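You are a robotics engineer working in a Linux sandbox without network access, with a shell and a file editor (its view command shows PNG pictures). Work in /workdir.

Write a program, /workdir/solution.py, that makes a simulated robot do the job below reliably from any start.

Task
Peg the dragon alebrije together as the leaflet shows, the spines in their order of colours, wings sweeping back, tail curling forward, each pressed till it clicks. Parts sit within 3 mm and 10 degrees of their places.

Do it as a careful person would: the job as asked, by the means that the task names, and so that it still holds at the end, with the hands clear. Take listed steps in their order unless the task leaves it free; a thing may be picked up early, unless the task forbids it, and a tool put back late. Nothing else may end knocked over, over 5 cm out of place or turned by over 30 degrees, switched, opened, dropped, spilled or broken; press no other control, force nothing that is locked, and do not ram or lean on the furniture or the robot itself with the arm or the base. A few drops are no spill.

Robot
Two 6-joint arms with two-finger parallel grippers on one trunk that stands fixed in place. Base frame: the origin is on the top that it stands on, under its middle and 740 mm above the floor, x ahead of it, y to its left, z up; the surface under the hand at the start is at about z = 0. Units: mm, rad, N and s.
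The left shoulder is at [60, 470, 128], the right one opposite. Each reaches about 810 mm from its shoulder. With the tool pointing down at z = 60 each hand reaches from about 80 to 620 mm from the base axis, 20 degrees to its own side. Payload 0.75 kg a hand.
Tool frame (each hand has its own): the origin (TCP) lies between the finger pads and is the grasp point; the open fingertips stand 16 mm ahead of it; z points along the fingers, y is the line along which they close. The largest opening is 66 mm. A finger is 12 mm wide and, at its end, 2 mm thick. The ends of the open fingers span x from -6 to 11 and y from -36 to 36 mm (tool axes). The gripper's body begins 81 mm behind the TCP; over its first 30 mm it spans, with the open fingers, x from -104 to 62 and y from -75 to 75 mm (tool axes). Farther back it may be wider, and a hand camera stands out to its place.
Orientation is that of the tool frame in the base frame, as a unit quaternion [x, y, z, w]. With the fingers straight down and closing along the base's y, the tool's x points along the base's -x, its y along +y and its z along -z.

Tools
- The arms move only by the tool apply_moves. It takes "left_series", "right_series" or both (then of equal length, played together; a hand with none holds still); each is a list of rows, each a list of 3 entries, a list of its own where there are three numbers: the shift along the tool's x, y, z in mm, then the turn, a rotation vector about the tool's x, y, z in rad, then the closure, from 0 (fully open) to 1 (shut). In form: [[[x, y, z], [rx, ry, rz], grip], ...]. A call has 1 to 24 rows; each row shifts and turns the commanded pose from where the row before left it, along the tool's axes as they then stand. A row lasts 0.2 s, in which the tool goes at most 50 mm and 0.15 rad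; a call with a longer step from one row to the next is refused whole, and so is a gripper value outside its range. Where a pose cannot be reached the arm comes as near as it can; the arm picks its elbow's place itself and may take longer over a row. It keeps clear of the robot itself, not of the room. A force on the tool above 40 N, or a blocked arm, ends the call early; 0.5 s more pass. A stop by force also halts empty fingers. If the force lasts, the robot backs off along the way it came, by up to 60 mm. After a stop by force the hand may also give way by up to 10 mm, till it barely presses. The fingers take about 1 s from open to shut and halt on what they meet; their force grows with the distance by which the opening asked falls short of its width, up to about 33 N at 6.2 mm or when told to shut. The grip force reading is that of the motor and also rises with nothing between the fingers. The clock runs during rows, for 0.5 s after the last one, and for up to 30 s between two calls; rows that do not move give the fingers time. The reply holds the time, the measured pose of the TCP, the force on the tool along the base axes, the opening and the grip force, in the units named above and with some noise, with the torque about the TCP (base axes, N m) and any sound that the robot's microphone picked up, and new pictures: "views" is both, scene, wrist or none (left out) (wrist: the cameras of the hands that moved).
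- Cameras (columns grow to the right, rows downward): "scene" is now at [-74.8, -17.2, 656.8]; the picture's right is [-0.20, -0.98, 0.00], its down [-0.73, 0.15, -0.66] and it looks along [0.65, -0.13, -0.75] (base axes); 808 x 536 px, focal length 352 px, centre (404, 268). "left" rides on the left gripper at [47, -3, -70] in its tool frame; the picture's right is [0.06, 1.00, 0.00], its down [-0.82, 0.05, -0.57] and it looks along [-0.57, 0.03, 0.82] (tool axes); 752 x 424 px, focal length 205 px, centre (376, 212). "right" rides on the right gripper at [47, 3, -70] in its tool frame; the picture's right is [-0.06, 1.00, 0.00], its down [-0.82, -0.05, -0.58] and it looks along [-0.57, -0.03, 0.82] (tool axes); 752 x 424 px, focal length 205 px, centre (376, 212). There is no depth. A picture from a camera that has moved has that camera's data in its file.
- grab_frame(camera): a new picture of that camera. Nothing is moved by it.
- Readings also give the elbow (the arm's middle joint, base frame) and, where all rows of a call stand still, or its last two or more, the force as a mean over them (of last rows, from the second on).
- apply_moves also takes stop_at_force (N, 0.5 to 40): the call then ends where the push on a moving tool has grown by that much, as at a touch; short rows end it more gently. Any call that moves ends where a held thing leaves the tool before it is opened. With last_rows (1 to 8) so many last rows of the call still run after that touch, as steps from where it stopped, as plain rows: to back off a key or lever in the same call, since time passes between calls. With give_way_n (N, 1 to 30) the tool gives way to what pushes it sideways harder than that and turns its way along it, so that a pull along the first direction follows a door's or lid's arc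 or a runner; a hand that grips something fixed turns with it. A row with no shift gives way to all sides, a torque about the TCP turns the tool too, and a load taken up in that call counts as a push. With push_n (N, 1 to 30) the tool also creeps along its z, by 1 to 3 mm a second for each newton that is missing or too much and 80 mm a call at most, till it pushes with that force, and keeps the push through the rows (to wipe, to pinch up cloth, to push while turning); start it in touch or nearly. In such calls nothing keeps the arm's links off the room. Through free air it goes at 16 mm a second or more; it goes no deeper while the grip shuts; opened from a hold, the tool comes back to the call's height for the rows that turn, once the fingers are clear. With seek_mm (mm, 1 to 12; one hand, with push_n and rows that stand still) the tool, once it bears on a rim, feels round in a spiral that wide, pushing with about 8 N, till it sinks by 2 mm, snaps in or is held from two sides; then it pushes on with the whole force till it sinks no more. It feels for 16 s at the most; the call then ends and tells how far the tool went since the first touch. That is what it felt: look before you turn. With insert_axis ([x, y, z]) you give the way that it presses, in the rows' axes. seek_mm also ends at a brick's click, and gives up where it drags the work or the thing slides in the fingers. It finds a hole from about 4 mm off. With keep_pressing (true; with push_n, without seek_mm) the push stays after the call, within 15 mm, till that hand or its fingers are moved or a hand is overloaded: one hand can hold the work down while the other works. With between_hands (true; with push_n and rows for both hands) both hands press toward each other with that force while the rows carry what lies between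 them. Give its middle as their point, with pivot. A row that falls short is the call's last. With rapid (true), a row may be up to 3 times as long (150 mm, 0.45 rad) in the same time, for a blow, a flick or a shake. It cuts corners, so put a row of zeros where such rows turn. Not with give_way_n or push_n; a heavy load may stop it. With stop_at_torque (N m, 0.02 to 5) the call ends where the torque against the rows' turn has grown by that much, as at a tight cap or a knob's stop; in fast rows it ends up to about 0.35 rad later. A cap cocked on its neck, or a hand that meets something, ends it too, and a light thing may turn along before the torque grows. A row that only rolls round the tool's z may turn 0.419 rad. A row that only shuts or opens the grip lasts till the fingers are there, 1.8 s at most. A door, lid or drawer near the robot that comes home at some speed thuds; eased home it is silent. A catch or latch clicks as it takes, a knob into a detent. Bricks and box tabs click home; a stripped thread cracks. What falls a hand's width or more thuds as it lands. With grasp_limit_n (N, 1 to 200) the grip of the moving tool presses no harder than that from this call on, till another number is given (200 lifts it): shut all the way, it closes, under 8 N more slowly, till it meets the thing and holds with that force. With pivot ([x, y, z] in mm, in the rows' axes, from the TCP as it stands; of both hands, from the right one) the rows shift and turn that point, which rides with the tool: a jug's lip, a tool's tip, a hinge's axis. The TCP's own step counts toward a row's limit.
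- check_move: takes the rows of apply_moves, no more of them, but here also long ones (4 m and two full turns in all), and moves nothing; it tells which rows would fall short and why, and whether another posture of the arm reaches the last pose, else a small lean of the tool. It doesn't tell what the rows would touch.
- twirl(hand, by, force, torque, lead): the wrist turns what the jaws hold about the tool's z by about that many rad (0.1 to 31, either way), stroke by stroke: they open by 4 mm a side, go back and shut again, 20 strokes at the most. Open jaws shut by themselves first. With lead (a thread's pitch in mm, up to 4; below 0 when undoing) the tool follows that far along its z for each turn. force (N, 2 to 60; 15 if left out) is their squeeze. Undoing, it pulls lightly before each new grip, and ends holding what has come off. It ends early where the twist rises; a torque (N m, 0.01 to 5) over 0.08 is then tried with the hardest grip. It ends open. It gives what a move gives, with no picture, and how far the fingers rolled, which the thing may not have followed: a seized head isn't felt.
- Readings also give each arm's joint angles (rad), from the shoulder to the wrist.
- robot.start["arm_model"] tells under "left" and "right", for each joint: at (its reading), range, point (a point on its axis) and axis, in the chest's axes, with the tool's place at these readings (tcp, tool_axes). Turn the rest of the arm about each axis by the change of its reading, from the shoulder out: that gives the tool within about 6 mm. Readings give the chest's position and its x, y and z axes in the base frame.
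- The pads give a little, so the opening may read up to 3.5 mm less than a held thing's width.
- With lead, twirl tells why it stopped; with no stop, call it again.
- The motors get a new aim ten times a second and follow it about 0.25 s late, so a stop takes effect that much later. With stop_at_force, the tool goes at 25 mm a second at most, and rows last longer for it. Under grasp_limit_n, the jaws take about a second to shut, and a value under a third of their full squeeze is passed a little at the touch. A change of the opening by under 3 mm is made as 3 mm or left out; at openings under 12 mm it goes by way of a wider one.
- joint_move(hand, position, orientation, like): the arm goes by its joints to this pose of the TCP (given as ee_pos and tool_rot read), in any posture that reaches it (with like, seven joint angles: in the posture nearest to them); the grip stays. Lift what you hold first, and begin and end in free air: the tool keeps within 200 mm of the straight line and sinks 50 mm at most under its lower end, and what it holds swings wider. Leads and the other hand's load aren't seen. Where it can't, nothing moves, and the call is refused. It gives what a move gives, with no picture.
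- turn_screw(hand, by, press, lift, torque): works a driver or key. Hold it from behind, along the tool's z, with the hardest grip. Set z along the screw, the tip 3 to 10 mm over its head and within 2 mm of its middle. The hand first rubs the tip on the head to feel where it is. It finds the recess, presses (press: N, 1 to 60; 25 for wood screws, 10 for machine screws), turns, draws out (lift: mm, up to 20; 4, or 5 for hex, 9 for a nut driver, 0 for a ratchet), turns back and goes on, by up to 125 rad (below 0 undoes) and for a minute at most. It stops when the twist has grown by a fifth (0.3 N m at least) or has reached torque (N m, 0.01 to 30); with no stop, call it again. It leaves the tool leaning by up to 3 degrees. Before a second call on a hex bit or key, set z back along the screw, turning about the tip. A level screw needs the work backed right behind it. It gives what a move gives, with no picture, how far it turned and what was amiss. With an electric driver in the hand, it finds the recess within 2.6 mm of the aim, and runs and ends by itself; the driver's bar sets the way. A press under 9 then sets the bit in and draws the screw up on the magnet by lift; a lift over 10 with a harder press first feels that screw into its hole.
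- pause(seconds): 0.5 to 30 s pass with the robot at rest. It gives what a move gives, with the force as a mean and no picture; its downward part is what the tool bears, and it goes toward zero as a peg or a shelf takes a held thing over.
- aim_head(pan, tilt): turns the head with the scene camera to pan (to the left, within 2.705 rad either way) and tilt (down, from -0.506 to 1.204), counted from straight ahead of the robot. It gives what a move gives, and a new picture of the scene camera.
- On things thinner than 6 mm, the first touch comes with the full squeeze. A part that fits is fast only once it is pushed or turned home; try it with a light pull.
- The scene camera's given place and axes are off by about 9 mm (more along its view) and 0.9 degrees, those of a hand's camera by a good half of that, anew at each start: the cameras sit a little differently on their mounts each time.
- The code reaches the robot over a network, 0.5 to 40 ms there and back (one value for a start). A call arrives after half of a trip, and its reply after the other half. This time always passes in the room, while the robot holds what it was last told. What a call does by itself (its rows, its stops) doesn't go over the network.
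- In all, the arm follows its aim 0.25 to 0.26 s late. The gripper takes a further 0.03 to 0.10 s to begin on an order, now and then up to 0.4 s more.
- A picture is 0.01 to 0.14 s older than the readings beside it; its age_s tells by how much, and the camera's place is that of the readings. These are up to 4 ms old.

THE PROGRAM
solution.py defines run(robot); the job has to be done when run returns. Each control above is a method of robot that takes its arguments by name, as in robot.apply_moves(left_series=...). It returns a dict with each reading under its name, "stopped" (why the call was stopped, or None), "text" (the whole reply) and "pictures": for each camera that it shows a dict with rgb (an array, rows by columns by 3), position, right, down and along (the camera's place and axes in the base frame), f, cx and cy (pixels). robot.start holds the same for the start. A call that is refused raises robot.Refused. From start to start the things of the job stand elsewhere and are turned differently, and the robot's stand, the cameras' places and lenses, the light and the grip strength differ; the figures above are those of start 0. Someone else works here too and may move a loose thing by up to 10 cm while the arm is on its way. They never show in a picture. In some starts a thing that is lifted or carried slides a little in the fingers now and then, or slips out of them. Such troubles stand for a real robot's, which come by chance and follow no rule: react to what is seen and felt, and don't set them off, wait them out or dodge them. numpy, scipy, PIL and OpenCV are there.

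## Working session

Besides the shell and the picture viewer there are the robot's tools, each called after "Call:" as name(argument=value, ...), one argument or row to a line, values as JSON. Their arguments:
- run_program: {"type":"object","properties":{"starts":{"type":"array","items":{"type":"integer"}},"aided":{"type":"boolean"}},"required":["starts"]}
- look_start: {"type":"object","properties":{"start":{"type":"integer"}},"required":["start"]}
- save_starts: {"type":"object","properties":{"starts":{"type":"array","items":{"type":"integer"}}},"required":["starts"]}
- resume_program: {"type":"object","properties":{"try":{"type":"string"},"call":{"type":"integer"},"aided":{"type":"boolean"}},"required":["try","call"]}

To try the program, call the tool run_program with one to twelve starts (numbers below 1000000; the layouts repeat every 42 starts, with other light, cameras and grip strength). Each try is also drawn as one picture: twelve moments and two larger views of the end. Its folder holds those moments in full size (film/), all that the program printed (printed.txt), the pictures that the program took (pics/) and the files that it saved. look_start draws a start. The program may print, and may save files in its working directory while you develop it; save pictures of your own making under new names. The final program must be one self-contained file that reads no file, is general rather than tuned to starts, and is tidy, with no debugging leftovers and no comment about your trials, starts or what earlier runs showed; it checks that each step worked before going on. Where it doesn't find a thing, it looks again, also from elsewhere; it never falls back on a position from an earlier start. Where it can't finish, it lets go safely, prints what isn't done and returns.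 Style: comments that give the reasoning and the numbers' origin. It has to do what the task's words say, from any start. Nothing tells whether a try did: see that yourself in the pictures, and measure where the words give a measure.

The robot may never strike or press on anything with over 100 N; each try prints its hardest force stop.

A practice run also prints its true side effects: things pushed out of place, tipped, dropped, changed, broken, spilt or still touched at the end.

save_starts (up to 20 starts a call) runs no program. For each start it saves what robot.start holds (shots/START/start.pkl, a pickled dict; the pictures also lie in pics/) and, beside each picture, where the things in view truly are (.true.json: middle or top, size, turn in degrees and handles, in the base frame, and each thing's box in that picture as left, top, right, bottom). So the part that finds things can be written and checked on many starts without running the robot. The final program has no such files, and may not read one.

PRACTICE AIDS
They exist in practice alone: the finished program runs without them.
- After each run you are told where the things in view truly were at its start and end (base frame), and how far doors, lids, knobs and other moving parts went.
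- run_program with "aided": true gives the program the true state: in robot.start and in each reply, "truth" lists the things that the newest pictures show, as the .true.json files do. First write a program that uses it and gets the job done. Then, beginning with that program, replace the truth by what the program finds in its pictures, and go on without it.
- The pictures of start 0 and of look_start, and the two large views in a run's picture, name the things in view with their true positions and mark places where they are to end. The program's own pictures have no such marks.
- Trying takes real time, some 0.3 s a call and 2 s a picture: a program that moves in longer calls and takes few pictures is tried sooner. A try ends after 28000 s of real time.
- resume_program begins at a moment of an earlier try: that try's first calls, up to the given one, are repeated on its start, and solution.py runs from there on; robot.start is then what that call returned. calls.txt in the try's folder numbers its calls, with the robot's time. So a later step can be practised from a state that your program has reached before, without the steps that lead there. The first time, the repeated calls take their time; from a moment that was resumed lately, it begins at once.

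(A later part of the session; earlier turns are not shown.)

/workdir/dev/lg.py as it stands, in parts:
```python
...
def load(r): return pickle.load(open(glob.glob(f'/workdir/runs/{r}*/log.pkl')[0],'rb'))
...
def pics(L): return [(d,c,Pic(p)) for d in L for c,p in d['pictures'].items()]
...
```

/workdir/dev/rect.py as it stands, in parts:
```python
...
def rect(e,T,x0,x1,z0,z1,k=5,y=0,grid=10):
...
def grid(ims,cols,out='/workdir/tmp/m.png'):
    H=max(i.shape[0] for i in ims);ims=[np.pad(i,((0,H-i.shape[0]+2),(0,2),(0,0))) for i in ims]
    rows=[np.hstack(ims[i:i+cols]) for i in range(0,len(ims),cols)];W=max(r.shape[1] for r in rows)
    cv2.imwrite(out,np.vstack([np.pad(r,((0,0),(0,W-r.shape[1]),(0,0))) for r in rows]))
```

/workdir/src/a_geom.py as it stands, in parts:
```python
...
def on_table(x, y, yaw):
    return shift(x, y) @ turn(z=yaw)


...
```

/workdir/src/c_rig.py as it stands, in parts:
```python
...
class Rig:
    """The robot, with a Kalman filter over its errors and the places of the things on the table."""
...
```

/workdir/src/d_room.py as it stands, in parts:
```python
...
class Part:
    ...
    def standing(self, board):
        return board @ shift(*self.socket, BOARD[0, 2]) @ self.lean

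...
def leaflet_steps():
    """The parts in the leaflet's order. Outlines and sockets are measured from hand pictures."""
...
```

```bash
cd /workdir && cat dev/dbg.py dev/mk.sh dev/show.sh dev/tr.py dev/sh.py dev/rect.py; ls runs | tail -5; ls runs/033_start9 runs/033_start9/pics | head -60
```

```text
# ---- development aids (not in the final file) ----
import pickle as _pk, traceback as _tb
np.set_printoptions(precision=2,suppress=True,linewidth=220)
_LOG=[];_TXT=open('dbg.txt','w');_ST={'t':0,'n':0}
def dbg(*a): print(f"[{_ST['n']} {_ST['t']:.0f}]",*a,file=_TXT,flush=True)
def d6(T): v=to6(T); v[3:]=np.degrees(v[3:]); return v
_call=Rig.call
def _logged(self,name,**kw):
    rep=_call(self,name,**kw);_ST['t']=rep.get('time',_ST['t']);_ST['n']+=name not in('grab_frame','check_move')
    d={k:v for k,v in rep.items() if k!='pictures'};d.update(call=name,n=_ST['n'],kw={k:v for k,v in kw.items() if 'series' not in k})
    d['pictures']={c:{**p,'rgb':cv2.imencode('.png',np.asarray(p['rgb']))[1]} for c,p in rep.get('pictures',{}).items()}
    d['cam']={a.name:a.camera() for a in self.arms};d['tool']={a.name:a.tool() for a in self.arms};d['zoom']={a.name:a.zoom for a in self.arms};d['state']=self.state.copy();d['cmd0']={a.name:a.command.copy() for a in self.arms};d['rows']={k:v for k,v in kw.items() if 'series' in k}
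    _LOG.append(d)
    extra=[l for l in rep['text'].split('\n') if not l.startswith(('time','left_','right_','left j','right j','chest','head','taken','stops so far','hardest','left joints','right joints'))]
    if extra or rep.get('stopped'): dbg('REPLY',rep.get('stopped'),extra)
    if d['pictures']: dbg('PIC',sum(len(e['pictures']) for e in _LOG)-1,*d['pictures'])
    _ST['rig']=self
    return rep
Rig.call=_logged
_run=run
def run(robot):
    try: _run(robot)
    except Exception: dbg(_tb.format_exc()); print(_tb.format_exc()[-600:])
    finally: _pk.dump(_LOG,open('log.pkl','wb'))
def snapshot(job,tag):
    r=job.rig.robot;job.rig.robot=None
    d={'job':{k:v for k,v in job.__dict__.items() if k not in('rig','left','right','parts','paint')},'rig':{k:v for k,v in job.rig.__dict__.items() if k not in('left','right','arms','robot')},
       'arms':[{k:v for k,v in a.__dict__.items() if k!='rig'} for a in job.rig.arms],'parts':[{k:v for k,v in p.__dict__.items() if k in('state','held','socket','looks','taken')} for p in job.parts]}
    job.rig.robot=r;_pk.dump(d,open(f'snap_{tag}.pkl','wb'))
    if job.paint is not None and not _ST.get('paint'): _pk.dump(job.paint.__dict__,open('paint.pkl','wb'));_ST['paint']=1
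def restore(robot,folder,n):
    import glob;folder=glob.glob(f'/workdir/runs/{folder}*')[0]
    d=_pk.load(open(f'{folder}/snap_{n}.pkl','rb'));st=robot.start
    class R0: start={**st,'pictures':_pk.load(open('/workdir/shots/0/start.pkl','rb'))['pictures']}
    job=Job(R0);job.rig.robot=robot;job.__dict__.update(d['job']);job.rig.__dict__.update(d['rig'])
    for a,x in zip(job.rig.arms,d['arms']): a.__dict__.update(x)
    for a,x in zip(job.parts,d['parts']): a.__dict__.update(x)
    job.paint=Paint();job.paint.__dict__.update(_pk.load(open(f'{folder}/paint.pkl','rb')));_ST['n']=n;job.prepare=lambda:None
    return job
_mount=Job.mount
def _m(self,part):
    snapshot(self,_ST['n']);return _mount(self,part)
Job.mount=_m
#!/bin/bash
# mk.sh [exp.py] : debug build
cd /workdir; cat src/a_geom.py src/b_vision.py src/b2_survey.py src/c_rig.py src/d_room.py src/e_job.py "$@" dev/dbg.py > solution.py; python3 -m py_compile solution.py
#!/bin/bash
# show.sh RUNGLOB PATTERN [maxchars]
for f in /workdir/runs/$1*/dbg.txt; do echo "## $(basename $(dirname $f))"; grep -E "$2" $f | sed 's/  */ /g;s/\[ /[/g;s/ \]/]/g' | cut -c1-${4:-170}; done | head -c ${3:-5000}
from core import *
import sys
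# tr.py RUN name arm n0 n1 : truth of the part nearest to the tool, in the tool frame
L=load(sys.argv[1]);name,arm=sys.argv[2:4];n0,n1=map(int,sys.argv[4:6]);k=-1
for d in L:
    k+=len(d['pictures'])
    if d['pictures'] and n0<=d['n']<=n1:
        T=d['tool'][arm];c=[t for t in d['truth'] if name in t['name']]
        if not c: continue
        t=min(c,key=lambda t:np.linalg.norm(t['centre']-T[:3,3]))
        print(d['n'],'pic',k,carry(inv(T),t['centre']).round(1),'yaw',t['yaw'],'rel',round(np.degrees(wrap(np.radians(t['yaw'])-yaw_of(T@DOWN)))),'tilt',t['tilt'],'z',t['centre'][2],'op',d[arm+'_grip_width'])
# sh.py run cols width crop(x0,y0,x1,y1|-) ids...
from lg import *
import sys
P=pics(load(sys.argv[1]));ids=[int(a) for a in sys.argv[5:]]
c=None if sys.argv[4]=='-' else [int(a) for a in sys.argv[4].split(',')]
mont([bgr(P[i][2])[c[1]:c[3],c[0]:c[2]] if c else bgr(P[i][2]) for i in ids],int(sys.argv[2]),int(sys.argv[3]),'/workdir/tmp/m.png',ids)
from core import *
def rect(e,T,x0,x1,z0,z1,k=5,y=0,grid=10):
    v=vw(e);x,z=np.meshgrid(np.arange(x0*k,x1*k)/k,np.arange(z1*k,z0*k,-1)/k)
    im=v.sample(v.project(np.stack([x,0*x+y,z],-1),T))[...,::-1].astype(np.uint8).copy();ov=im.copy()
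    for g in range(-200,200,grid):
        cv2.line(ov,((g-x0)*k,0),((g-x0)*k,2000),(255,255,0) if g else (255,0,0),1);cv2.line(ov,(0,(z1-g)*k),(2000,(z1-g)*k),(255,255,0) if g else (255,0,0),1)
    im=cv2.addWeighted(im,.65,ov,.35,0)
    for g in range(-200,200,2*grid):
        cv2.putText(im,str(g),((g-x0)*k+2,12),0,.4,(255,255,255));cv2.putText(im,str(g),(1,(z1-g)*k-2),0,.4,(255,255,255))
    return im
def grid(ims,cols,out='/workdir/tmp/m.png'):
    H=max(i.shape[0] for i in ims);ims=[np.pad(i,((0,H-i.shape[0]+2),(0,2),(0,0))) for i in ims]
    rows=[np.hstack(ims[i:i+cols]) for i in range(0,len(ims),cols)];W=max(r.shape[1] for r in rows)
    cv2.imwrite(out,np.vstack([np.pad(r,((0,0),(0,W-r.shape[1]),(0,0))) for r in rows]))
030_start8
030_start9
031_start4
032_start4
033_start9
runs/033_start9:
calls.txt
dbg.txt
film
film.png
log.pkl
paint.pkl
pics
printed.txt
snap_24.pkl
solution.py

runs/033_start9/pics:
000_left.json
000_left.png
000_right.json
000_right.png
000_scene.json
000_scene.png
004_scene.json
004_scene.png
005_right.json
005_right.png
007_right.json
007_right.png
008_right.json
008_right.png
013_right.json
013_right.png
016_right.json
016_right.png
019_right.json
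019_right.png
022_left.json
022_left.png
024_left.json
024_left.png
025_left.json
025_left.png
028_left.json
028_left.png
031_left.json
031_left.png
034_left.json
034_left.png
038_left.json
038_left.png
039_left.json
039_left.png
043_left.json
043_left.png
047_right.json
047_right.png
050_right.json
050_right.png
052_right.json
052_right.png
053_right.json
053_right.png
```

```bash
cd /workdir && cat dev/core.py dev/lg.py; cat runs/033_start9/dbg.txt | cut -c1-200 | tail -30; diff <(cat src/a_geom.py src/b_vision.py src/b2_survey.py src/c_rig.py src/d_room.py src/e_job.py) runs/033_start9/solution.py | head -40; cat runs/033_start9/printed.txt | head -20
```

```text
import glob
for _f in sorted(glob.glob('/workdir/src/[a-z]*_*.py'),key=lambda f:f.replace('_','0')): exec(compile(open(_f).read(),_f,'exec'))
import pickle,time
from mont import mont
from lg import load,pics,bgr
def readpose(d,h): return frame(Rotation.from_quat(d[h+'_tool_rot']).as_matrix(),d[h+'_ee_pos'])
def d6(T): v=to6(T); v[3:]=np.degrees(v[3:]); return v
def vw(e):
    d,c,p=e; return View(p,d['cam'][c],d['zoom'][c]) if c!='scene' else View(p,camera_pose(p))
class Canvas:
    def __init__(s,v,k=2): s.k=k;s.v=v;s.im=cv2.resize(np.ascontiguousarray(v.rgb[...,::-1]).astype(np.uint8),None,fx=k,fy=k,interpolation=cv2.INTER_CUBIC)
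    def px(s,uv): return np.rint(((np.array(uv)+.5)*s.k-.5)*16).astype(np.int32)
    def poly(s,X,T=np.eye(4),col=(0,0,255),closed=True): cv2.polylines(s.im,[s.px(s.v.project(np.array(X,float),T))],closed,col,1,cv2.LINE_AA,4);return s
    def dots(s,uv,col=(0,255,0),r=1):
        for p in s.px(uv): cv2.circle(s.im,(int(p[0]),int(p[1])),r*16,col,-1,cv2.LINE_AA,4)
        return s
    def crop(s,x0,y0,x1,y1): return s.im[y0*s.k:y1*s.k,x0*s.k:x1*s.k]
import pickle,numpy as np,cv2,glob
from mont import mont
np.set_printoptions(precision=2,suppress=True,linewidth=200)
def load(r): return pickle.load(open(glob.glob(f'/workdir/runs/{r}*/log.pkl')[0],'rb'))
class Pic(dict):
    def __getitem__(s,k):
        v=dict.__getitem__(s,k)
        return cv2.imdecode(v,1) if k=='rgb' and v.ndim<3 else v
def pics(L): return [(d,c,Pic(p)) for d in L for c,p in d['pictures'].items()]
def bgr(p): return np.ascontiguousarray(p['rgb'][:,:,::-1])
[18 60]   travel left [377.81 281.51 150.3 ] room 134 0
[19 65] PIC 10 left
[19 65] left left board innov [-14.7   14.63  -1.43   0.08   0.13   2.24] True -> [394.35 283.6  -98.76]
[20 66]   travel left [373.34 281.43 149.17] room 176 0
[21 72] PIC 11 left
[21 72] left left board innov [ 4.83  0.27 -0.48 -0.02 -0.01  0.1 ] True -> [395.15 280.11 -98.8 ]
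[22 73]   travel left [407.4  340.49 137.38] room 167 0
[23 78] PIC 12 left
[23 78] left left board innov [-1.47 -1.38 -1.22 -0.3  -0.16 -0.23] True -> [395.54 279.68 -98.83]
[23 78] fingers [ 2.67 -1.02  0.17  0.04  0.29  0.22] cal [-1.26  1.24 -1.03  4.52  1.02 -0.91]
[23 78]   travel left [289.39 460.24 297.96] room 176 0
[24 83]   travel left [317.86 354.54  75.3 ] room 177 0
[25 87] PIC 13 left
[25 87]   travel left [308.2  282.76  74.82] room 177 0
[26 91] PIC 14 left
[26 91]   travel left [461.78 273.59 103.59] room 41 0
[28 101] PIC 15 left
[28 101]   travel left [289.39 460.24 297.96] room 81 0
[30 107]   travel right [ 192.68 -323.1    86.91] room 136 0
[31 112] PIC 16 right
[31 112]   travel right [ 209.59 -503.45   97.48] room 92 0
[33 123] PIC 17 right
[33 123]   travel right [ 392.19 -385.14  122.29] room 42 0
[34 128] PIC 18 right
[34 128]   travel right [ 377.05 -474.59  121.91] room 36 0
[35 129] REPLY None ['right hand out of reach, approached as far as the arm can: row 6 (row 6: joint 5 at its end (1 is at the shoulder); short by 27.0 mm and 0.07 rad)']
[35 129] PIC 19 right
[35 129]   travel right [ 290.93 -469.62  299.82] room 59 0
[36 130] REPLY None ['right hand out of reach, approached as far as the arm can: row 1 (row 1: joint 5 at its end (1 is at the shoulder); short by 17.0 mm and 0.0 rad)']
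[37 131] REPLY None ['right hand out of reach, approached as far as the arm can: row 1 (row 1: joint 5 at its end (1 is at the shoulder); short by 7.0 mm and 0.105 rad)']
1421a1422,1473
> def run(robot):
>     j=Job(robot);j.prepare();snapshot(j,_ST['n'])
>     for arm,pts in((j.left,[((-50,-30,40),1),((25,-30,40),1),((0,30,40),-1)]),(j.right,[((-50,-35,45),1),((50,-35,45),1),((-45,45,70),-1),((65,30,70),-1)])):
>         for p,s in pts:
>             B=j.rig.place(arm.name+' board')
>             try: pic=j.look_at(arm,carry(B,p),yaw_of(B)+s*np.pi/2,-0.95,115)
>             except Trouble as t: dbg(t)
>         j.park(arm)
> 
> # ---- development aids (not in the final file) ----
> import pickle as _pk, traceback as _tb
> np.set_printoptions(precision=2,suppress=True,linewidth=220)
> _LOG=[];_TXT=open('dbg.txt','w');_ST={'t':0,'n':0}
> def dbg(*a): print(f"[{_ST['n']} {_ST['t']:.0f}]",*a,file=_TXT,flush=True)
> def d6(T): v=to6(T); v[3:]=np.degrees(v[3:]); return v
> _call=Rig.call
> def _logged(self,name,**kw):
>     rep=_call(self,name,**kw);_ST['t']=rep.get('time',_ST['t']);_ST['n']+=name not in('grab_frame','check_move')
>     d={k:v for k,v in rep.items() if k!='pictures'};d.update(call=name,n=_ST['n'],kw={k:v for k,v in kw.items() if 'series' not in k})
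>     d['pictures']={c:{**p,'rgb':cv2.imencode('.png',np.asarray(p['rgb']))[1]} for c,p in rep.get('pictures',{}).items()}
>     d['cam']={a.name:a.camera() for a in self.arms};d['tool']={a.name:a.tool() for a in self.arms};d['zoom']={a.name:a.zoom for a in self.arms};d['state']=self.state.copy();d['cmd0']={a.name:a.command.copy() for a in self.arms};d['rows']={k:v for k,v in kw.items() if 'series' in k}
>     _LOG.append(d)
>     extra=[l for l in rep['text'].split('\n') if not l.startswith(('time','left_','right_','left j','right j','chest','head','taken','stops so far','hardest','left joints','right joints'))]
>     if extra or rep.get('stopped'): dbg('REPLY',rep.get('stopped'),extra)
>     if d['pictures']: dbg('PIC',sum(len(e['pictures']) for e in _LOG)-1,*d['pictures'])
>     _ST['rig']=self
>     return rep
> Rig.call=_logged
> _run=run
> def run(robot):
>     try: _run(robot)
>     except Exception: dbg(_tb.format_exc()); print(_tb.format_exc()[-600:])
>     finally: _pk.dump(_LOG,open('log.pkl','wb'))
> def snapshot(job,tag):
>     r=job.rig.robot;job.rig.robot=None
>     d={'job':{k:v for k,v in job.__dict__.items() if k not in('rig','left','right','parts','paint')},'rig':{k:v for k,v in job.rig.__dict__.items() if k not in('left','right','arms','robot')},
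>        'arms':[{k:v for k,v in a.__dict__.items() if k!='rig'} for a in job.rig.arms],'parts':[{k:v for k,v in p.__dict__.items() if k in('state','held','socket','looks','taken')} for p in job.parts]}
>     job.rig.robot=r;_pk.dump(d,open(f'snap_{tag}.pkl','wb'))
>     if job.paint is not None and not _ST.get('paint'): _pk.dump(job.paint.__dict__,open('paint.pkl','wb'));_ST['paint']=1
```

```bash
cd /workdir/dev && python3 sh.py 033 2 750 - 13 14 15 16 17 18 19 && echo ok
```

```text
ok
```

View /workdir/tmp/m.png

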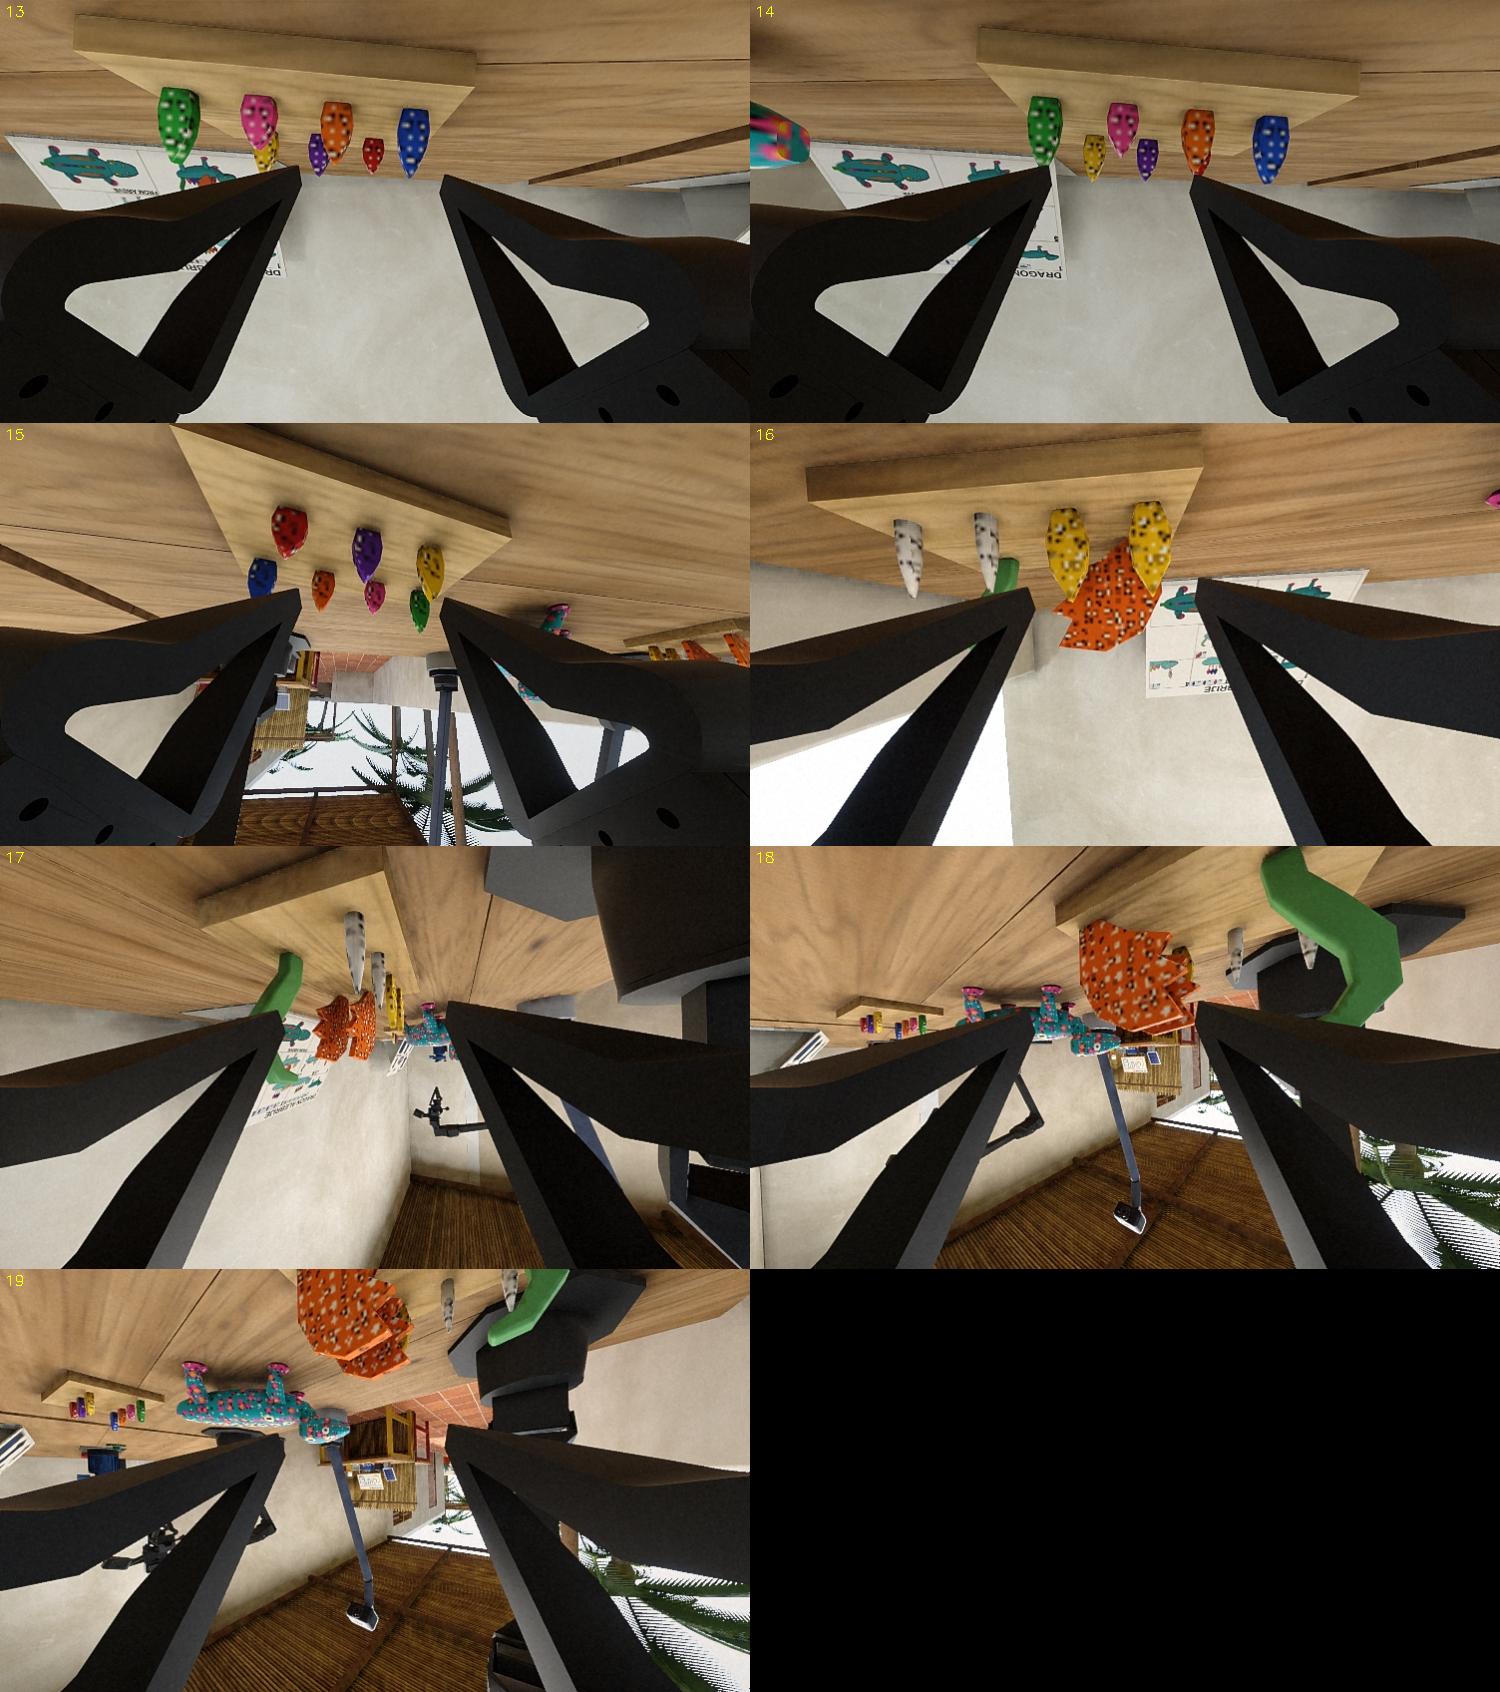

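```bash
cd /workdir/dev && cat > r1.py <<'E'
from rect import *
P=pics(load('033'));parts=leaflet_steps()
def Bo(e,b): return on_table(*e[0]['state'][Rig.THINGS[b]])
ims=[]
for k,i in((1,13),(4,13),(6,14),(3,14),(0,15),(5,15),(2,15)):
    e=P[i];ims.append(rect(e,parts[k].standing(Bo(e,'left board')),-18,18,-6,56,k=5,y=-4 if i<15 else 4))
for k,i in((9,16),(10,16),(7,16),(8,17)):
    e=P[i];ims.append(rect(e,parts[k].standing(Bo(e,'right board')),-18,18,-6,62,k=5,y=-3.5 if k>8 else 0))
e=P[18];ims.append(rect(e,parts[12].standing(Bo(e,'right board')),-25,85,-6,100,k=5,y=3.5))
ims.append(rect(e,parts[11].standing(Bo(e,'right board')),-20,60,-6,115,k=5,y=6))
grid(ims,7)
E
python3 r1.py
```

```text
(no output)
```

View /workdir/tmp/m.png

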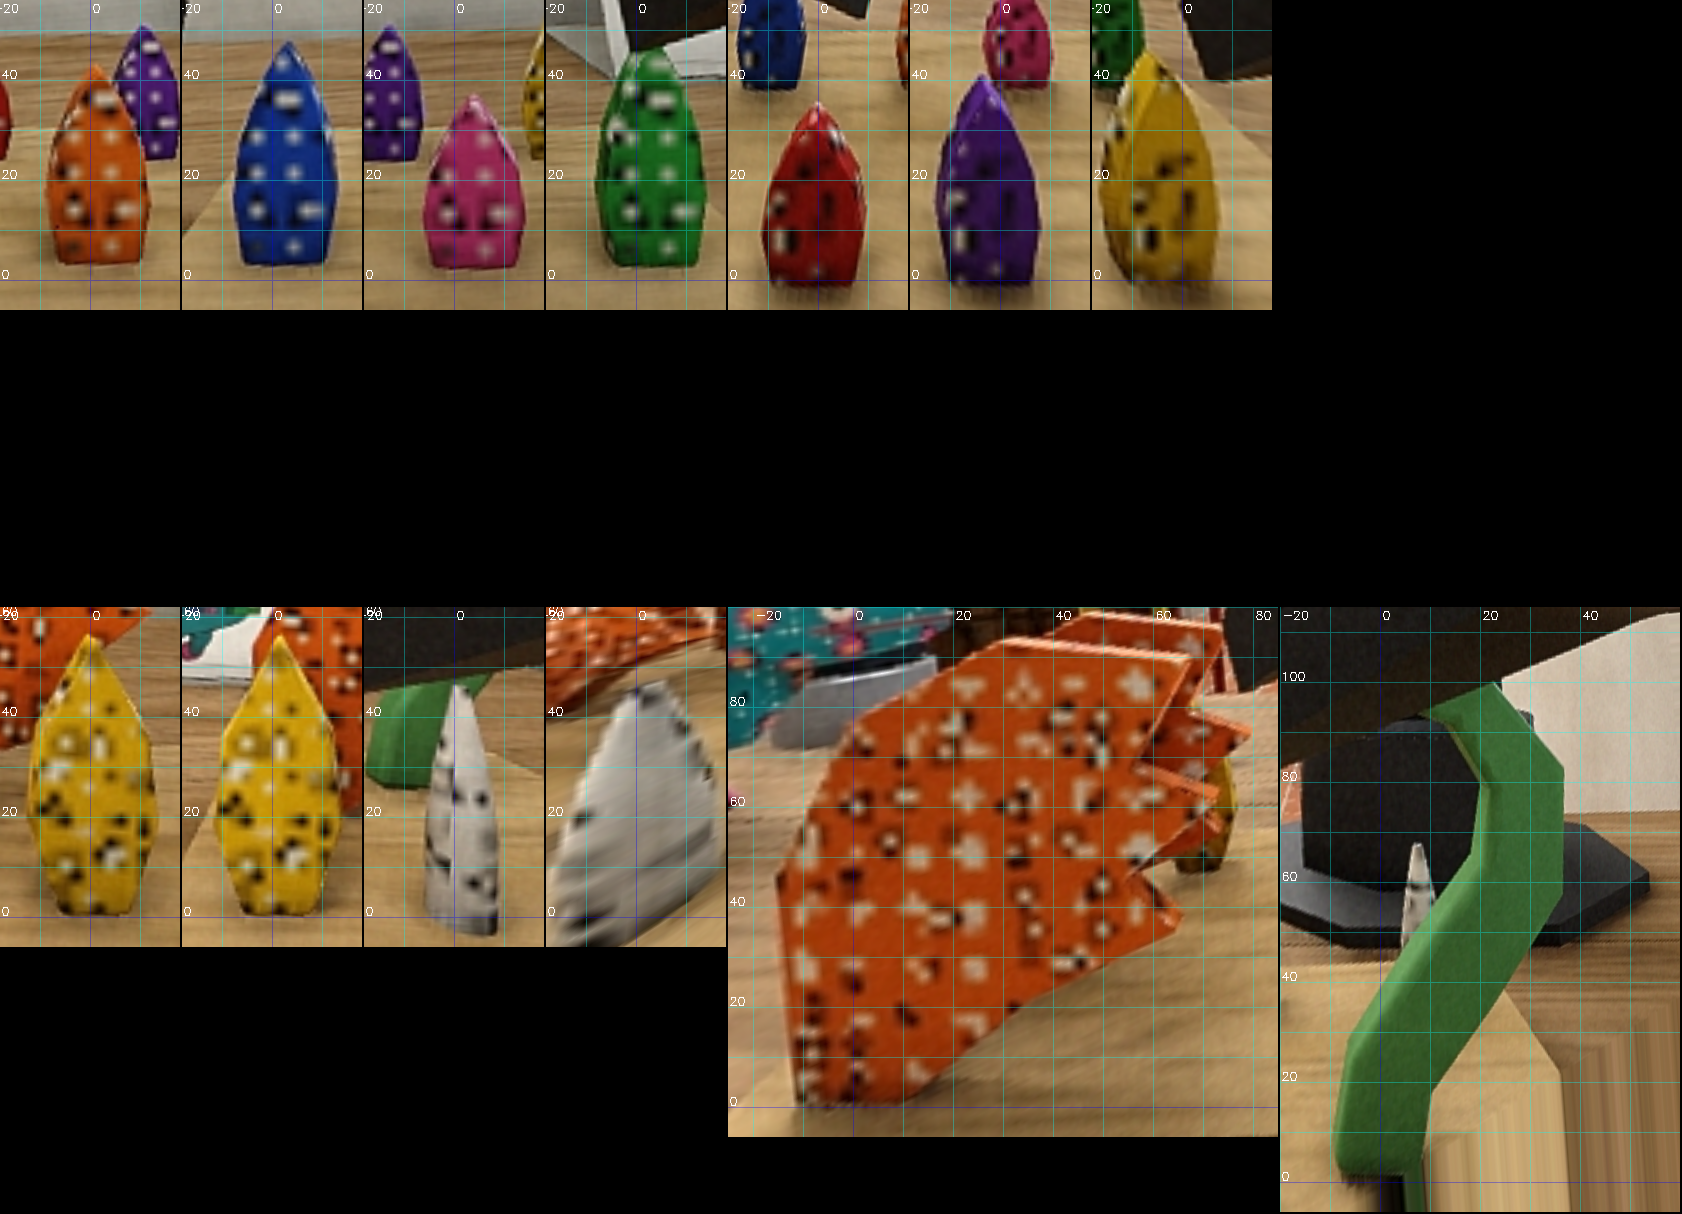

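```bash
cd /workdir
ls -la --time-style=full-iso runs/031_start4/log.pkl runs/032_start4/solution.py runs/032_start4/log.pkl; tail -3 runs/032_start4/calls.txt | cut -c1-150; du -sh runs/032_start4; df -h /workdir | tail -1; dev/mk.sh
```

```text
-rw-r--r-- 1 agent agent 37585763 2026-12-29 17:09:59.481664359 +0000 runs/031_start4/log.pkl
-rw-r--r-- 1 agent agent 57612886 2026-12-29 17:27:01.393713213 +0000 runs/032_start4/log.pkl
-rw-r--r-- 1 agent agent    74761 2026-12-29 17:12:12.835878739 +0000 runs/032_start4/solution.py
736 959.1 s apply_moves
737 960.2 s apply_moves
738 961.2 s aim_head
112M	runs/032_start4
/dev/vda        252G  2.5G   79G   4% /
```

Call:
run_program(
  starts=[0,1,2,3,5,6],
  aided=true,
)

```text
start 0: the program ran to its end; ended at 171 s after 65 calls; force stops 1, the hardest at 49 N; side effects: none; picture: runs/034_start0/film.png
truly, at the start (base frame, mm): dragon body middle [364.0, -81.0, 62.0], turned 84.0 degrees; red spine middle [256.0, 303.0, 28.0], turned -65.0 degrees; orange spine middle [212.0, 256.0, 31.0], turned -65.0 degrees; yellow spine middle [298.0, 213.0, 34.0], turned -65.0 degrees; green spine middle [254.0, 165.0, 35.0], turned -65.0 degrees; blue spine middle [191.0, 301.0, 34.0], turned -65.0 degrees; purple spine middle [277.0, 258.0, 31.0], turned -65.0 degrees; pink spine middle [233.0, 210.0, 28.0], turned -65.0 degrees; white horn middle [274.0, -416.0, 34.0], turned -75.0 degrees; yellow ear middle [247.0, -319.0, 39.0], turned -75.0 degrees; orange wing middle [295.0, -340.0, 56.0], turned -75.0 degrees; white horn middle [287.0, -464.0, 34.0], turned -75.0 degrees; yellow ear middle [261.0, -367.0, 39.0], turned -75.0 degrees; orange wing middle [333.0, -329.0, 56.0], turned -75.0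 degrees; green tail middle [348.0, -439.0, 63.0], turned -75.0 degrees; wing drying board middle [301.0, -382.0, 9.0], turned -75.0 degrees
truly, at the end (base frame, mm): dragon body middle [257.0, -60.0, 62.0], turned 56.0 degrees; red spine middle [256.0, 303.0, 28.0], turned -65.0 degrees; orange spine middle [212.0, 256.0, 31.0], turned -65.0 degrees; yellow spine middle [298.0, 213.0, 34.0], turned -65.0 degrees; green spine middle [254.0, 165.0, 35.0], turned -65.0 degrees; blue spine middle [191.0, 301.0, 34.0], turned -65.0 degrees; purple spine middle [277.0, 258.0, 31.0], turned -65.0 degrees; pink spine middle [233.0, 210.0, 28.0], turned -65.0 degrees; white horn middle [274.0, -416.0, 34.0], turned -75.0 degrees; yellow ear middle [247.0, -319.0, 39.0], turned -75.0 degrees; orange wing middle [295.0, -340.0, 56.0], turned -75.0 degrees; white horn middle [287.0, -464.0, 34.0], turned -75.0 degrees; yellow ear middle [261.0, -367.0, 39.0], turned -75.0 degrees; orange wing middle [333.0, -329.0, 56.0], turned -75.0 degrees; green tail middle [348.0, -439.0, 63.0], turned -75.0 degrees; wing drying board middle [301.0, -382.0, 9.0], turned -75.0 degrees
red spine: the left arm was stopped (stopped (left hand): the force on the tool passed its limit at 49 N (the readings are from after the stop); the commanded pose is now the measured one)
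red spine: the dragon needed a second look
red spine: the left arm was stopped (stopped in row 17 (left hand): the held thing left the tool; the commanded pose is now the measured one)
red spine: the left arm was stopped (stopped in row 19 (left hand): the held thing left the tool; the commanded pose is now the measured one)
not done: ['red spine', 'orange spine', 'yellow spine', 'green spine', 'blue spine', 'purple spine', 'pink spine', 'horn', 'horn', 'ear', 'ear', 'tail', 'wing', 'wing']

start 1: the program ran to its end; ended at 842 s after 528 calls; force stops 0; side effects: dragon board b tipped; dragon tail is still touched; picture: runs/034_start1/film.png
truly, at the start (base frame, mm): dragon body middle [179.0, 27.0, 62.0], turned -81.0 degrees; red spine middle [268.0, 387.0, 28.0], turned -92.0 degrees; orange spine middle [207.0, 364.0, 31.0], turned -92.0 degrees; yellow spine middle [265.0, 287.0, 34.0], turned -92.0 degrees; green spine middle [204.0, 264.0, 35.0], turned -92.0 degrees; blue spine middle [209.0, 414.0, 34.0], turned -92.0 degrees; purple spine middle [266.0, 337.0, 31.0], turned -92.0 degrees; pink spine middle [205.0, 314.0, 28.0], turned -92.0 degrees; white horn middle [434.0, -317.0, 34.0], turned -68.0 degrees; yellow ear middle [396.0, -225.0, 39.0], turned -68.0 degrees; orange wing middle [445.0, -240.0, 56.0], turned -68.0 degrees; white horn middle [453.0, -364.0, 34.0], turned -68.0 degrees; yellow ear middle [415.0, -271.0, 39.0], turned -68.0 degrees; orange wing middle [482.0, -224.0, 56.0], turned -68.0 degrees; green tail middle [510.0, -332.0, 63.0], turned -68.0 degrees; spine drying board middle [236.0, 338.0, 9.0], turned -92.0 degrees
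truly, at the end (base frame, mm): dragon body middle [113.0, -106.0, 62.0], turned 20.0 degrees; red spine middle [78.0, -119.0, 96.0], turned 20.0 degrees; orange spine middle [101.0, -111.0, 101.0], turned 20.0 degrees; yellow spine middle [124.0, -103.0, 104.0], turned 20.0 degrees; green spine middle [147.0, -94.0, 105.0], turned 20.0 degrees; blue spine middle [170.0, -86.0, 103.0], turned 20.0 degrees; purple spine middle [193.0, -78.0, 99.0], turned 20.0 degrees; pink spine middle [216.0, -69.0, 94.0], turned 21.0 degrees; white horn middle [-6.0, -135.0, 137.0], turned 20.0 degrees; yellow ear middle [26.0, -117.0, 145.0], turned 20.0 degrees; orange wing middle [117.0, 11.0, 73.0], turned 14.0 degrees; white horn middle [4.0, -160.0, 137.0], turned 27.0 degrees; yellow ear middle [40.0, -154.0, 145.0], turned 20.0 degrees; orange wing middle [114.0, 31.0, 39.0], turned 13.0 degrees; green tail middle [284.0, -470.0, 305.0], turned 179.0 degrees; spine drying board middle [238.0, 336.0, 9.0], turned -91.0 degrees
red spine: the left arm was stopped (stopped in row 19 (left hand): the held thing left the tool; the commanded pose is now the measured one)
horn: the horn has not clicked
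tail: the dragon is not where it was
tail: the dragon is not where it was
tail: the dragon is not where it was
tail: the dragon is not where it was
not done: ['tail', 'wing', 'wing']

start 2: the program ran to its end; ended at 202 s after 84 calls; force stops 0; side effects: none; picture: runs/034_start2/film.png
truly, at the start (base frame, mm): dragon body middle [203.0, -167.0, 62.0], turned 176.0 degrees; red spine middle [314.0, 269.0, 28.0], turned -76.0 degrees; orange spine middle [262.0, 231.0, 31.0], turned -76.0 degrees; yellow spine middle [338.0, 172.0, 34.0], turned -76.0 degrees; green spine middle [286.0, 133.0, 35.0], turned -76.0 degrees; blue spine middle [250.0, 279.0, 34.0], turned -76.0 degrees; purple spine middle [326.0, 221.0, 31.0], turned -76.0 degrees; pink spine middle [274.0, 182.0, 28.0], turned -76.0 degrees; white horn middle [279.0, -418.0, 34.0], turned -74.0 degrees; yellow ear middle [251.0, -322.0, 39.0], turned -74.0 degrees; orange wing middle [299.0, -342.0, 56.0], turned -74.0 degrees; white horn middle [292.0, -466.0, 34.0], turned -74.0 degrees; yellow ear middle [265.0, -370.0, 39.0], turned -74.0 degrees; orange wing middle [337.0, -331.0, 56.0], turned -74.0 degrees; green tail middle [353.0, -441.0, 63.0], turned -74.0 degrees; wing drying board middle [305.0, -384.0, 9.0], turned -74.0 degrees
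truly, at the end (base frame, mm): dragon body middle [217.0, -68.0, 62.0], turned -175.0 degrees; red spine middle [314.0, 269.0, 28.0], turned -76.0 degrees; orange spine middle [262.0, 231.0, 31.0], turned -76.0 degrees; yellow spine middle [338.0, 172.0, 34.0], turned -76.0 degrees; green spine middle [286.0, 133.0, 35.0], turned -76.0 degrees; blue spine middle [250.0, 279.0, 34.0], turned -76.0 degrees; purple spine middle [326.0, 221.0, 31.0], turned -76.0 degrees; pink spine middle [274.0, 182.0, 28.0], turned -76.0 degrees; white horn middle [279.0, -418.0, 34.0], turned -74.0 degrees; yellow ear middle [251.0, -322.0, 39.0], turned -74.0 degrees; orange wing middle [299.0, -342.0, 56.0], turned -74.0 degrees; white horn middle [292.0, -466.0, 34.0], turned -74.0 degrees; yellow ear middle [265.0, -370.0, 39.0], turned -74.0 degrees; orange wing middle [337.0, -331.0, 56.0], turned -74.0 degrees; green tail middle [353.0, -441.0, 63.0], turned -74.0 degrees; wing drying board middle [305.0, -384.0, 9.0], turned -74.0 degrees
red spine: the right arm was stopped (stopped in row 14 (right hand): the held thing left the tool; the commanded pose is now the measured one)
red spine: the right arm was stopped (stopped in row 15 (right hand): the held thing left the tool; the commanded pose is now the measured one)
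red spine: the right arm was stopped (stopped in row 17 (right hand): the held thing left the tool; the commanded pose is now the measured one)
red spine: the right arm was stopped (stopped in row 18 (right hand): the held thing left the tool; the commanded pose is now the measured one)
not done: ['red spine', 'orange spine', 'yellow spine', 'green spine', 'blue spine', 'purple spine', 'pink spine', 'horn', 'horn', 'ear', 'ear', 'tail', 'wing', 'wing']

start 3: the program ran to its end; ended at 762 s after 525 calls; force stops 0; side effects: none; picture: runs/034_start3/film.png
truly, at the start (base frame, mm): dragon body middle [241.0, -11.0, 62.0], turned -166.0 degrees; red spine middle [277.0, 299.0, 28.0], turned -76.0 degrees; orange spine middle [225.0, 260.0, 31.0], turned -76.0 degrees; yellow spine middle [301.0, 202.0, 34.0], turned -76.0 degrees; green spine middle [249.0, 163.0, 35.0], turned -76.0 degrees; blue spine middle [212.0, 308.0, 34.0], turned -76.0 degrees; purple spine middle [289.0, 250.0, 31.0], turned -76.0 degrees; pink spine middle [237.0, 211.0, 28.0], turned -76.0 degrees; white horn middle [209.0, -376.0, 34.0], turned -59.0 degrees; yellow ear middle [158.0, -291.0, 39.0], turned -59.0 degrees; orange wing middle [208.0, -298.0, 56.0], turned -59.0 degrees; white horn middle [235.0, -419.0, 34.0], turned -59.0 degrees; yellow ear middle [183.0, -334.0, 39.0], turned -59.0 degrees; orange wing middle [243.0, -277.0, 56.0], turned -59.0 degrees; green tail middle [287.0, -379.0, 63.0], turned -59.0 degrees; spine drying board middle [260.0, 243.0, 9.0], turned -76.0 degrees
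truly, at the end (base frame, mm): dragon body middle [278.0, -60.0, 62.0], turned 167.0 degrees; red spine middle [314.0, -68.0, 96.0], turned 167.0 degrees; orange spine middle [290.0, -63.0, 101.0], turned 167.0 degrees; yellow spine middle [266.0, -57.0, 104.0], turned 166.0 degrees; green spine middle [243.0, -51.0, 105.0], turned 166.0 degrees; blue spine middle [219.0, -46.0, 103.0], turned 167.0 degrees; purple spine middle [195.0, -40.0, 99.0], turned 165.0 degrees; pink spine middle [171.0, -34.0, 94.0], turned 165.0 degrees; white horn middle [393.0, -101.0, 137.0], turned 167.0 degrees; yellow ear middle [356.0, -99.0, 145.0], turned 167.0 degrees; orange wing middle [268.0, -28.0, 125.0], turned 167.0 degrees; white horn middle [399.0, -75.0, 137.0], turned 166.0 degrees; yellow ear middle [365.0, -60.0, 145.0], turned 167.0 degrees; orange wing middle [255.0, -84.0, 125.0], turned 167.0 degrees; green tail middle [127.0, -24.0, 124.0], turned 167.0 degrees; wing drying board middle [231.0, -328.0, 9.0], turned -59.0 degrees
not done: []

start 5: the program ran to its end; ended at 860 s after 581 calls; force stops 0; side effects: none; picture: runs/034_start5/film.png
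truly, at the start (base frame, mm): dragon body middle [291.0, -23.0, 62.0], turned 79.0 degrees; red spine middle [270.0, 381.0, 28.0], turned -105.0 degrees; orange spine middle [206.0, 372.0, 31.0], turned -105.0 degrees; yellow spine middle [245.0, 284.0, 34.0], turned -105.0 degrees; green spine middle [181.0, 275.0, 35.0], turned -105.0 degrees; blue spine middle [219.0, 420.0, 34.0], turned -105.0 degrees; purple spine middle [258.0, 333.0, 31.0], turned -105.0 degrees; pink spine middle [194.0, 323.0, 28.0], turned -105.0 degrees; white horn middle [224.0, -388.0, 34.0], turned -67.0 degrees; yellow ear middle [186.0, -296.0, 39.0], turned -67.0 degrees; orange wing middle [235.0, -311.0, 56.0], turned -67.0 degrees; white horn middle [244.0, -435.0, 34.0], turned -67.0 degrees; yellow ear middle [205.0, -342.0, 39.0], turned -67.0 degrees; orange wing middle [272.0, -295.0, 56.0], turned -67.0 degrees; green tail middle [301.0, -402.0, 63.0], turned -67.0 degrees; wing drying board middle [247.0, -352.0, 9.0], turned -67.0 degrees
truly, at the end (base frame, mm): dragon body middle [301.0, -102.0, 62.0], turned 126.0 degrees; red spine middle [323.0, -132.0, 96.0], turned 126.0 degrees; orange spine middle [309.0, -112.0, 101.0], turned 126.0 degrees; yellow spine middle [294.0, -92.0, 104.0], turned 126.0 degrees; green spine middle [280.0, -73.0, 105.0], turned 126.0 degrees; blue spine middle [265.0, -53.0, 103.0], turned 126.0 degrees; purple spine middle [251.0, -33.0, 99.0], turned 126.0 degrees; pink spine middle [236.0, -13.0, 94.0], turned 126.0 degrees; white horn middle [362.0, -208.0, 137.0], turned 127.0 degrees; yellow ear middle [335.0, -182.0, 145.0], turned 126.0 degrees; orange wing middle [315.0, -71.0, 125.0], turned 126.0 degrees; white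 horn middle [384.0, -192.0, 137.0], turned 126.0 degrees; yellow ear middle [368.0, -159.0, 145.0], turned 126.0 degrees; orange wing middle [268.0, -105.0, 125.0], turned 126.0 degrees; green tail middle [210.0, 23.0, 124.0], turned 126.0 degrees; wing drying board middle [247.0, -349.0, 9.0], turned -66.0 degrees
red spine: the left arm was stopped (stopped in row 9 (left hand): the held thing left the tool; the commanded pose is now the measured one)
red spine: the left arm was stopped (stopped in row 9 (left hand): the held thing left the tool; the commanded pose is now the measured one)
tail: the left arm was stopped (stopped in row 24 (left hand): the held thing left the tool; the commanded pose is now the measured one)
not done: []

start 6: the program ran to its end; ended at 1017 s after 763 calls; force stops 0; side effects: dragon wing0 is still touched; picture: runs/034_start6/film.png
truly, at the start (base frame, mm): dragon body middle [296.0, 48.0, 62.0], turned 103.0 degrees; red spine middle [341.0, 402.0, 28.0], turned -87.0 degrees; orange spine middle [283.0, 374.0, 31.0], turned -87.0 degrees; yellow spine middle [347.0, 302.0, 34.0], turned -87.0 degrees; green spine middle [288.0, 274.0, 35.0], turned -87.0 degrees; blue spine middle [280.0, 424.0, 34.0], turned -87.0 degrees; purple spine middle [344.0, 352.0, 31.0], turned -87.0 degrees; pink spine middle [285.0, 324.0, 28.0], turned -87.0 degrees; white horn middle [147.0, -324.0, 34.0], turned -55.0 degrees; yellow ear middle [91.0, -242.0, 39.0], turned -55.0 degrees; orange wing middle [142.0, -246.0, 56.0], turned -55.0 degrees; white horn middle [176.0, -365.0, 34.0], turned -55.0 degrees; yellow ear middle [119.0, -283.0, 39.0], turned -55.0 degrees; orange wing middle [175.0, -223.0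, 56.0], turned -55.0 degrees; green tail middle [225.0, -322.0, 63.0], turned -55.0 degrees; spine drying board middle [314.0, 351.0, 9.0], turned -87.0 degrees
truly, at the end (base frame, mm): dragon body middle [277.0, -56.0, 62.0], turned 148.0 degrees; red spine middle [308.0, -76.0, 96.0], turned 148.0 degrees; orange spine middle [288.0, -63.0, 101.0], turned 148.0 degrees; yellow spine middle [267.0, -50.0, 104.0], turned 148.0 degrees; green spine middle [246.0, -37.0, 105.0], turned 148.0 degrees; blue spine middle [225.0, -24.0, 103.0], turned 148.0 degrees; purple spine middle [205.0, -11.0, 99.0], turned 148.0 degrees; pink spine middle [184.0, 2.0, 94.0], turned 148.0 degrees; white horn middle [373.0, -132.0, 137.0], turned 153.0 degrees; yellow ear middle [339.0, -119.0, 145.0], turned 148.0 degrees; orange wing middle [323.0, -471.0, 296.0], turned 1.0 degrees; white horn middle [387.0, -109.0, 137.0], turned 153.0 degrees; yellow ear middle [360.0, -85.0, 145.0], turned 148.0 degrees; orange wing middle [247.0, -72.0, 125.0], turned 148.0 degrees; green tail middle [145.0, 26.0, 124.0], turned 148.0 degrees; spine drying board middle [321.0, 349.0, 9.0], turned -87.0 degrees
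wing: the wing did not find its slot
wing: the wing did not find its slot
wing: the wing did not find its slot
wing: the wing did not find its slot
not done: ['wing']
```

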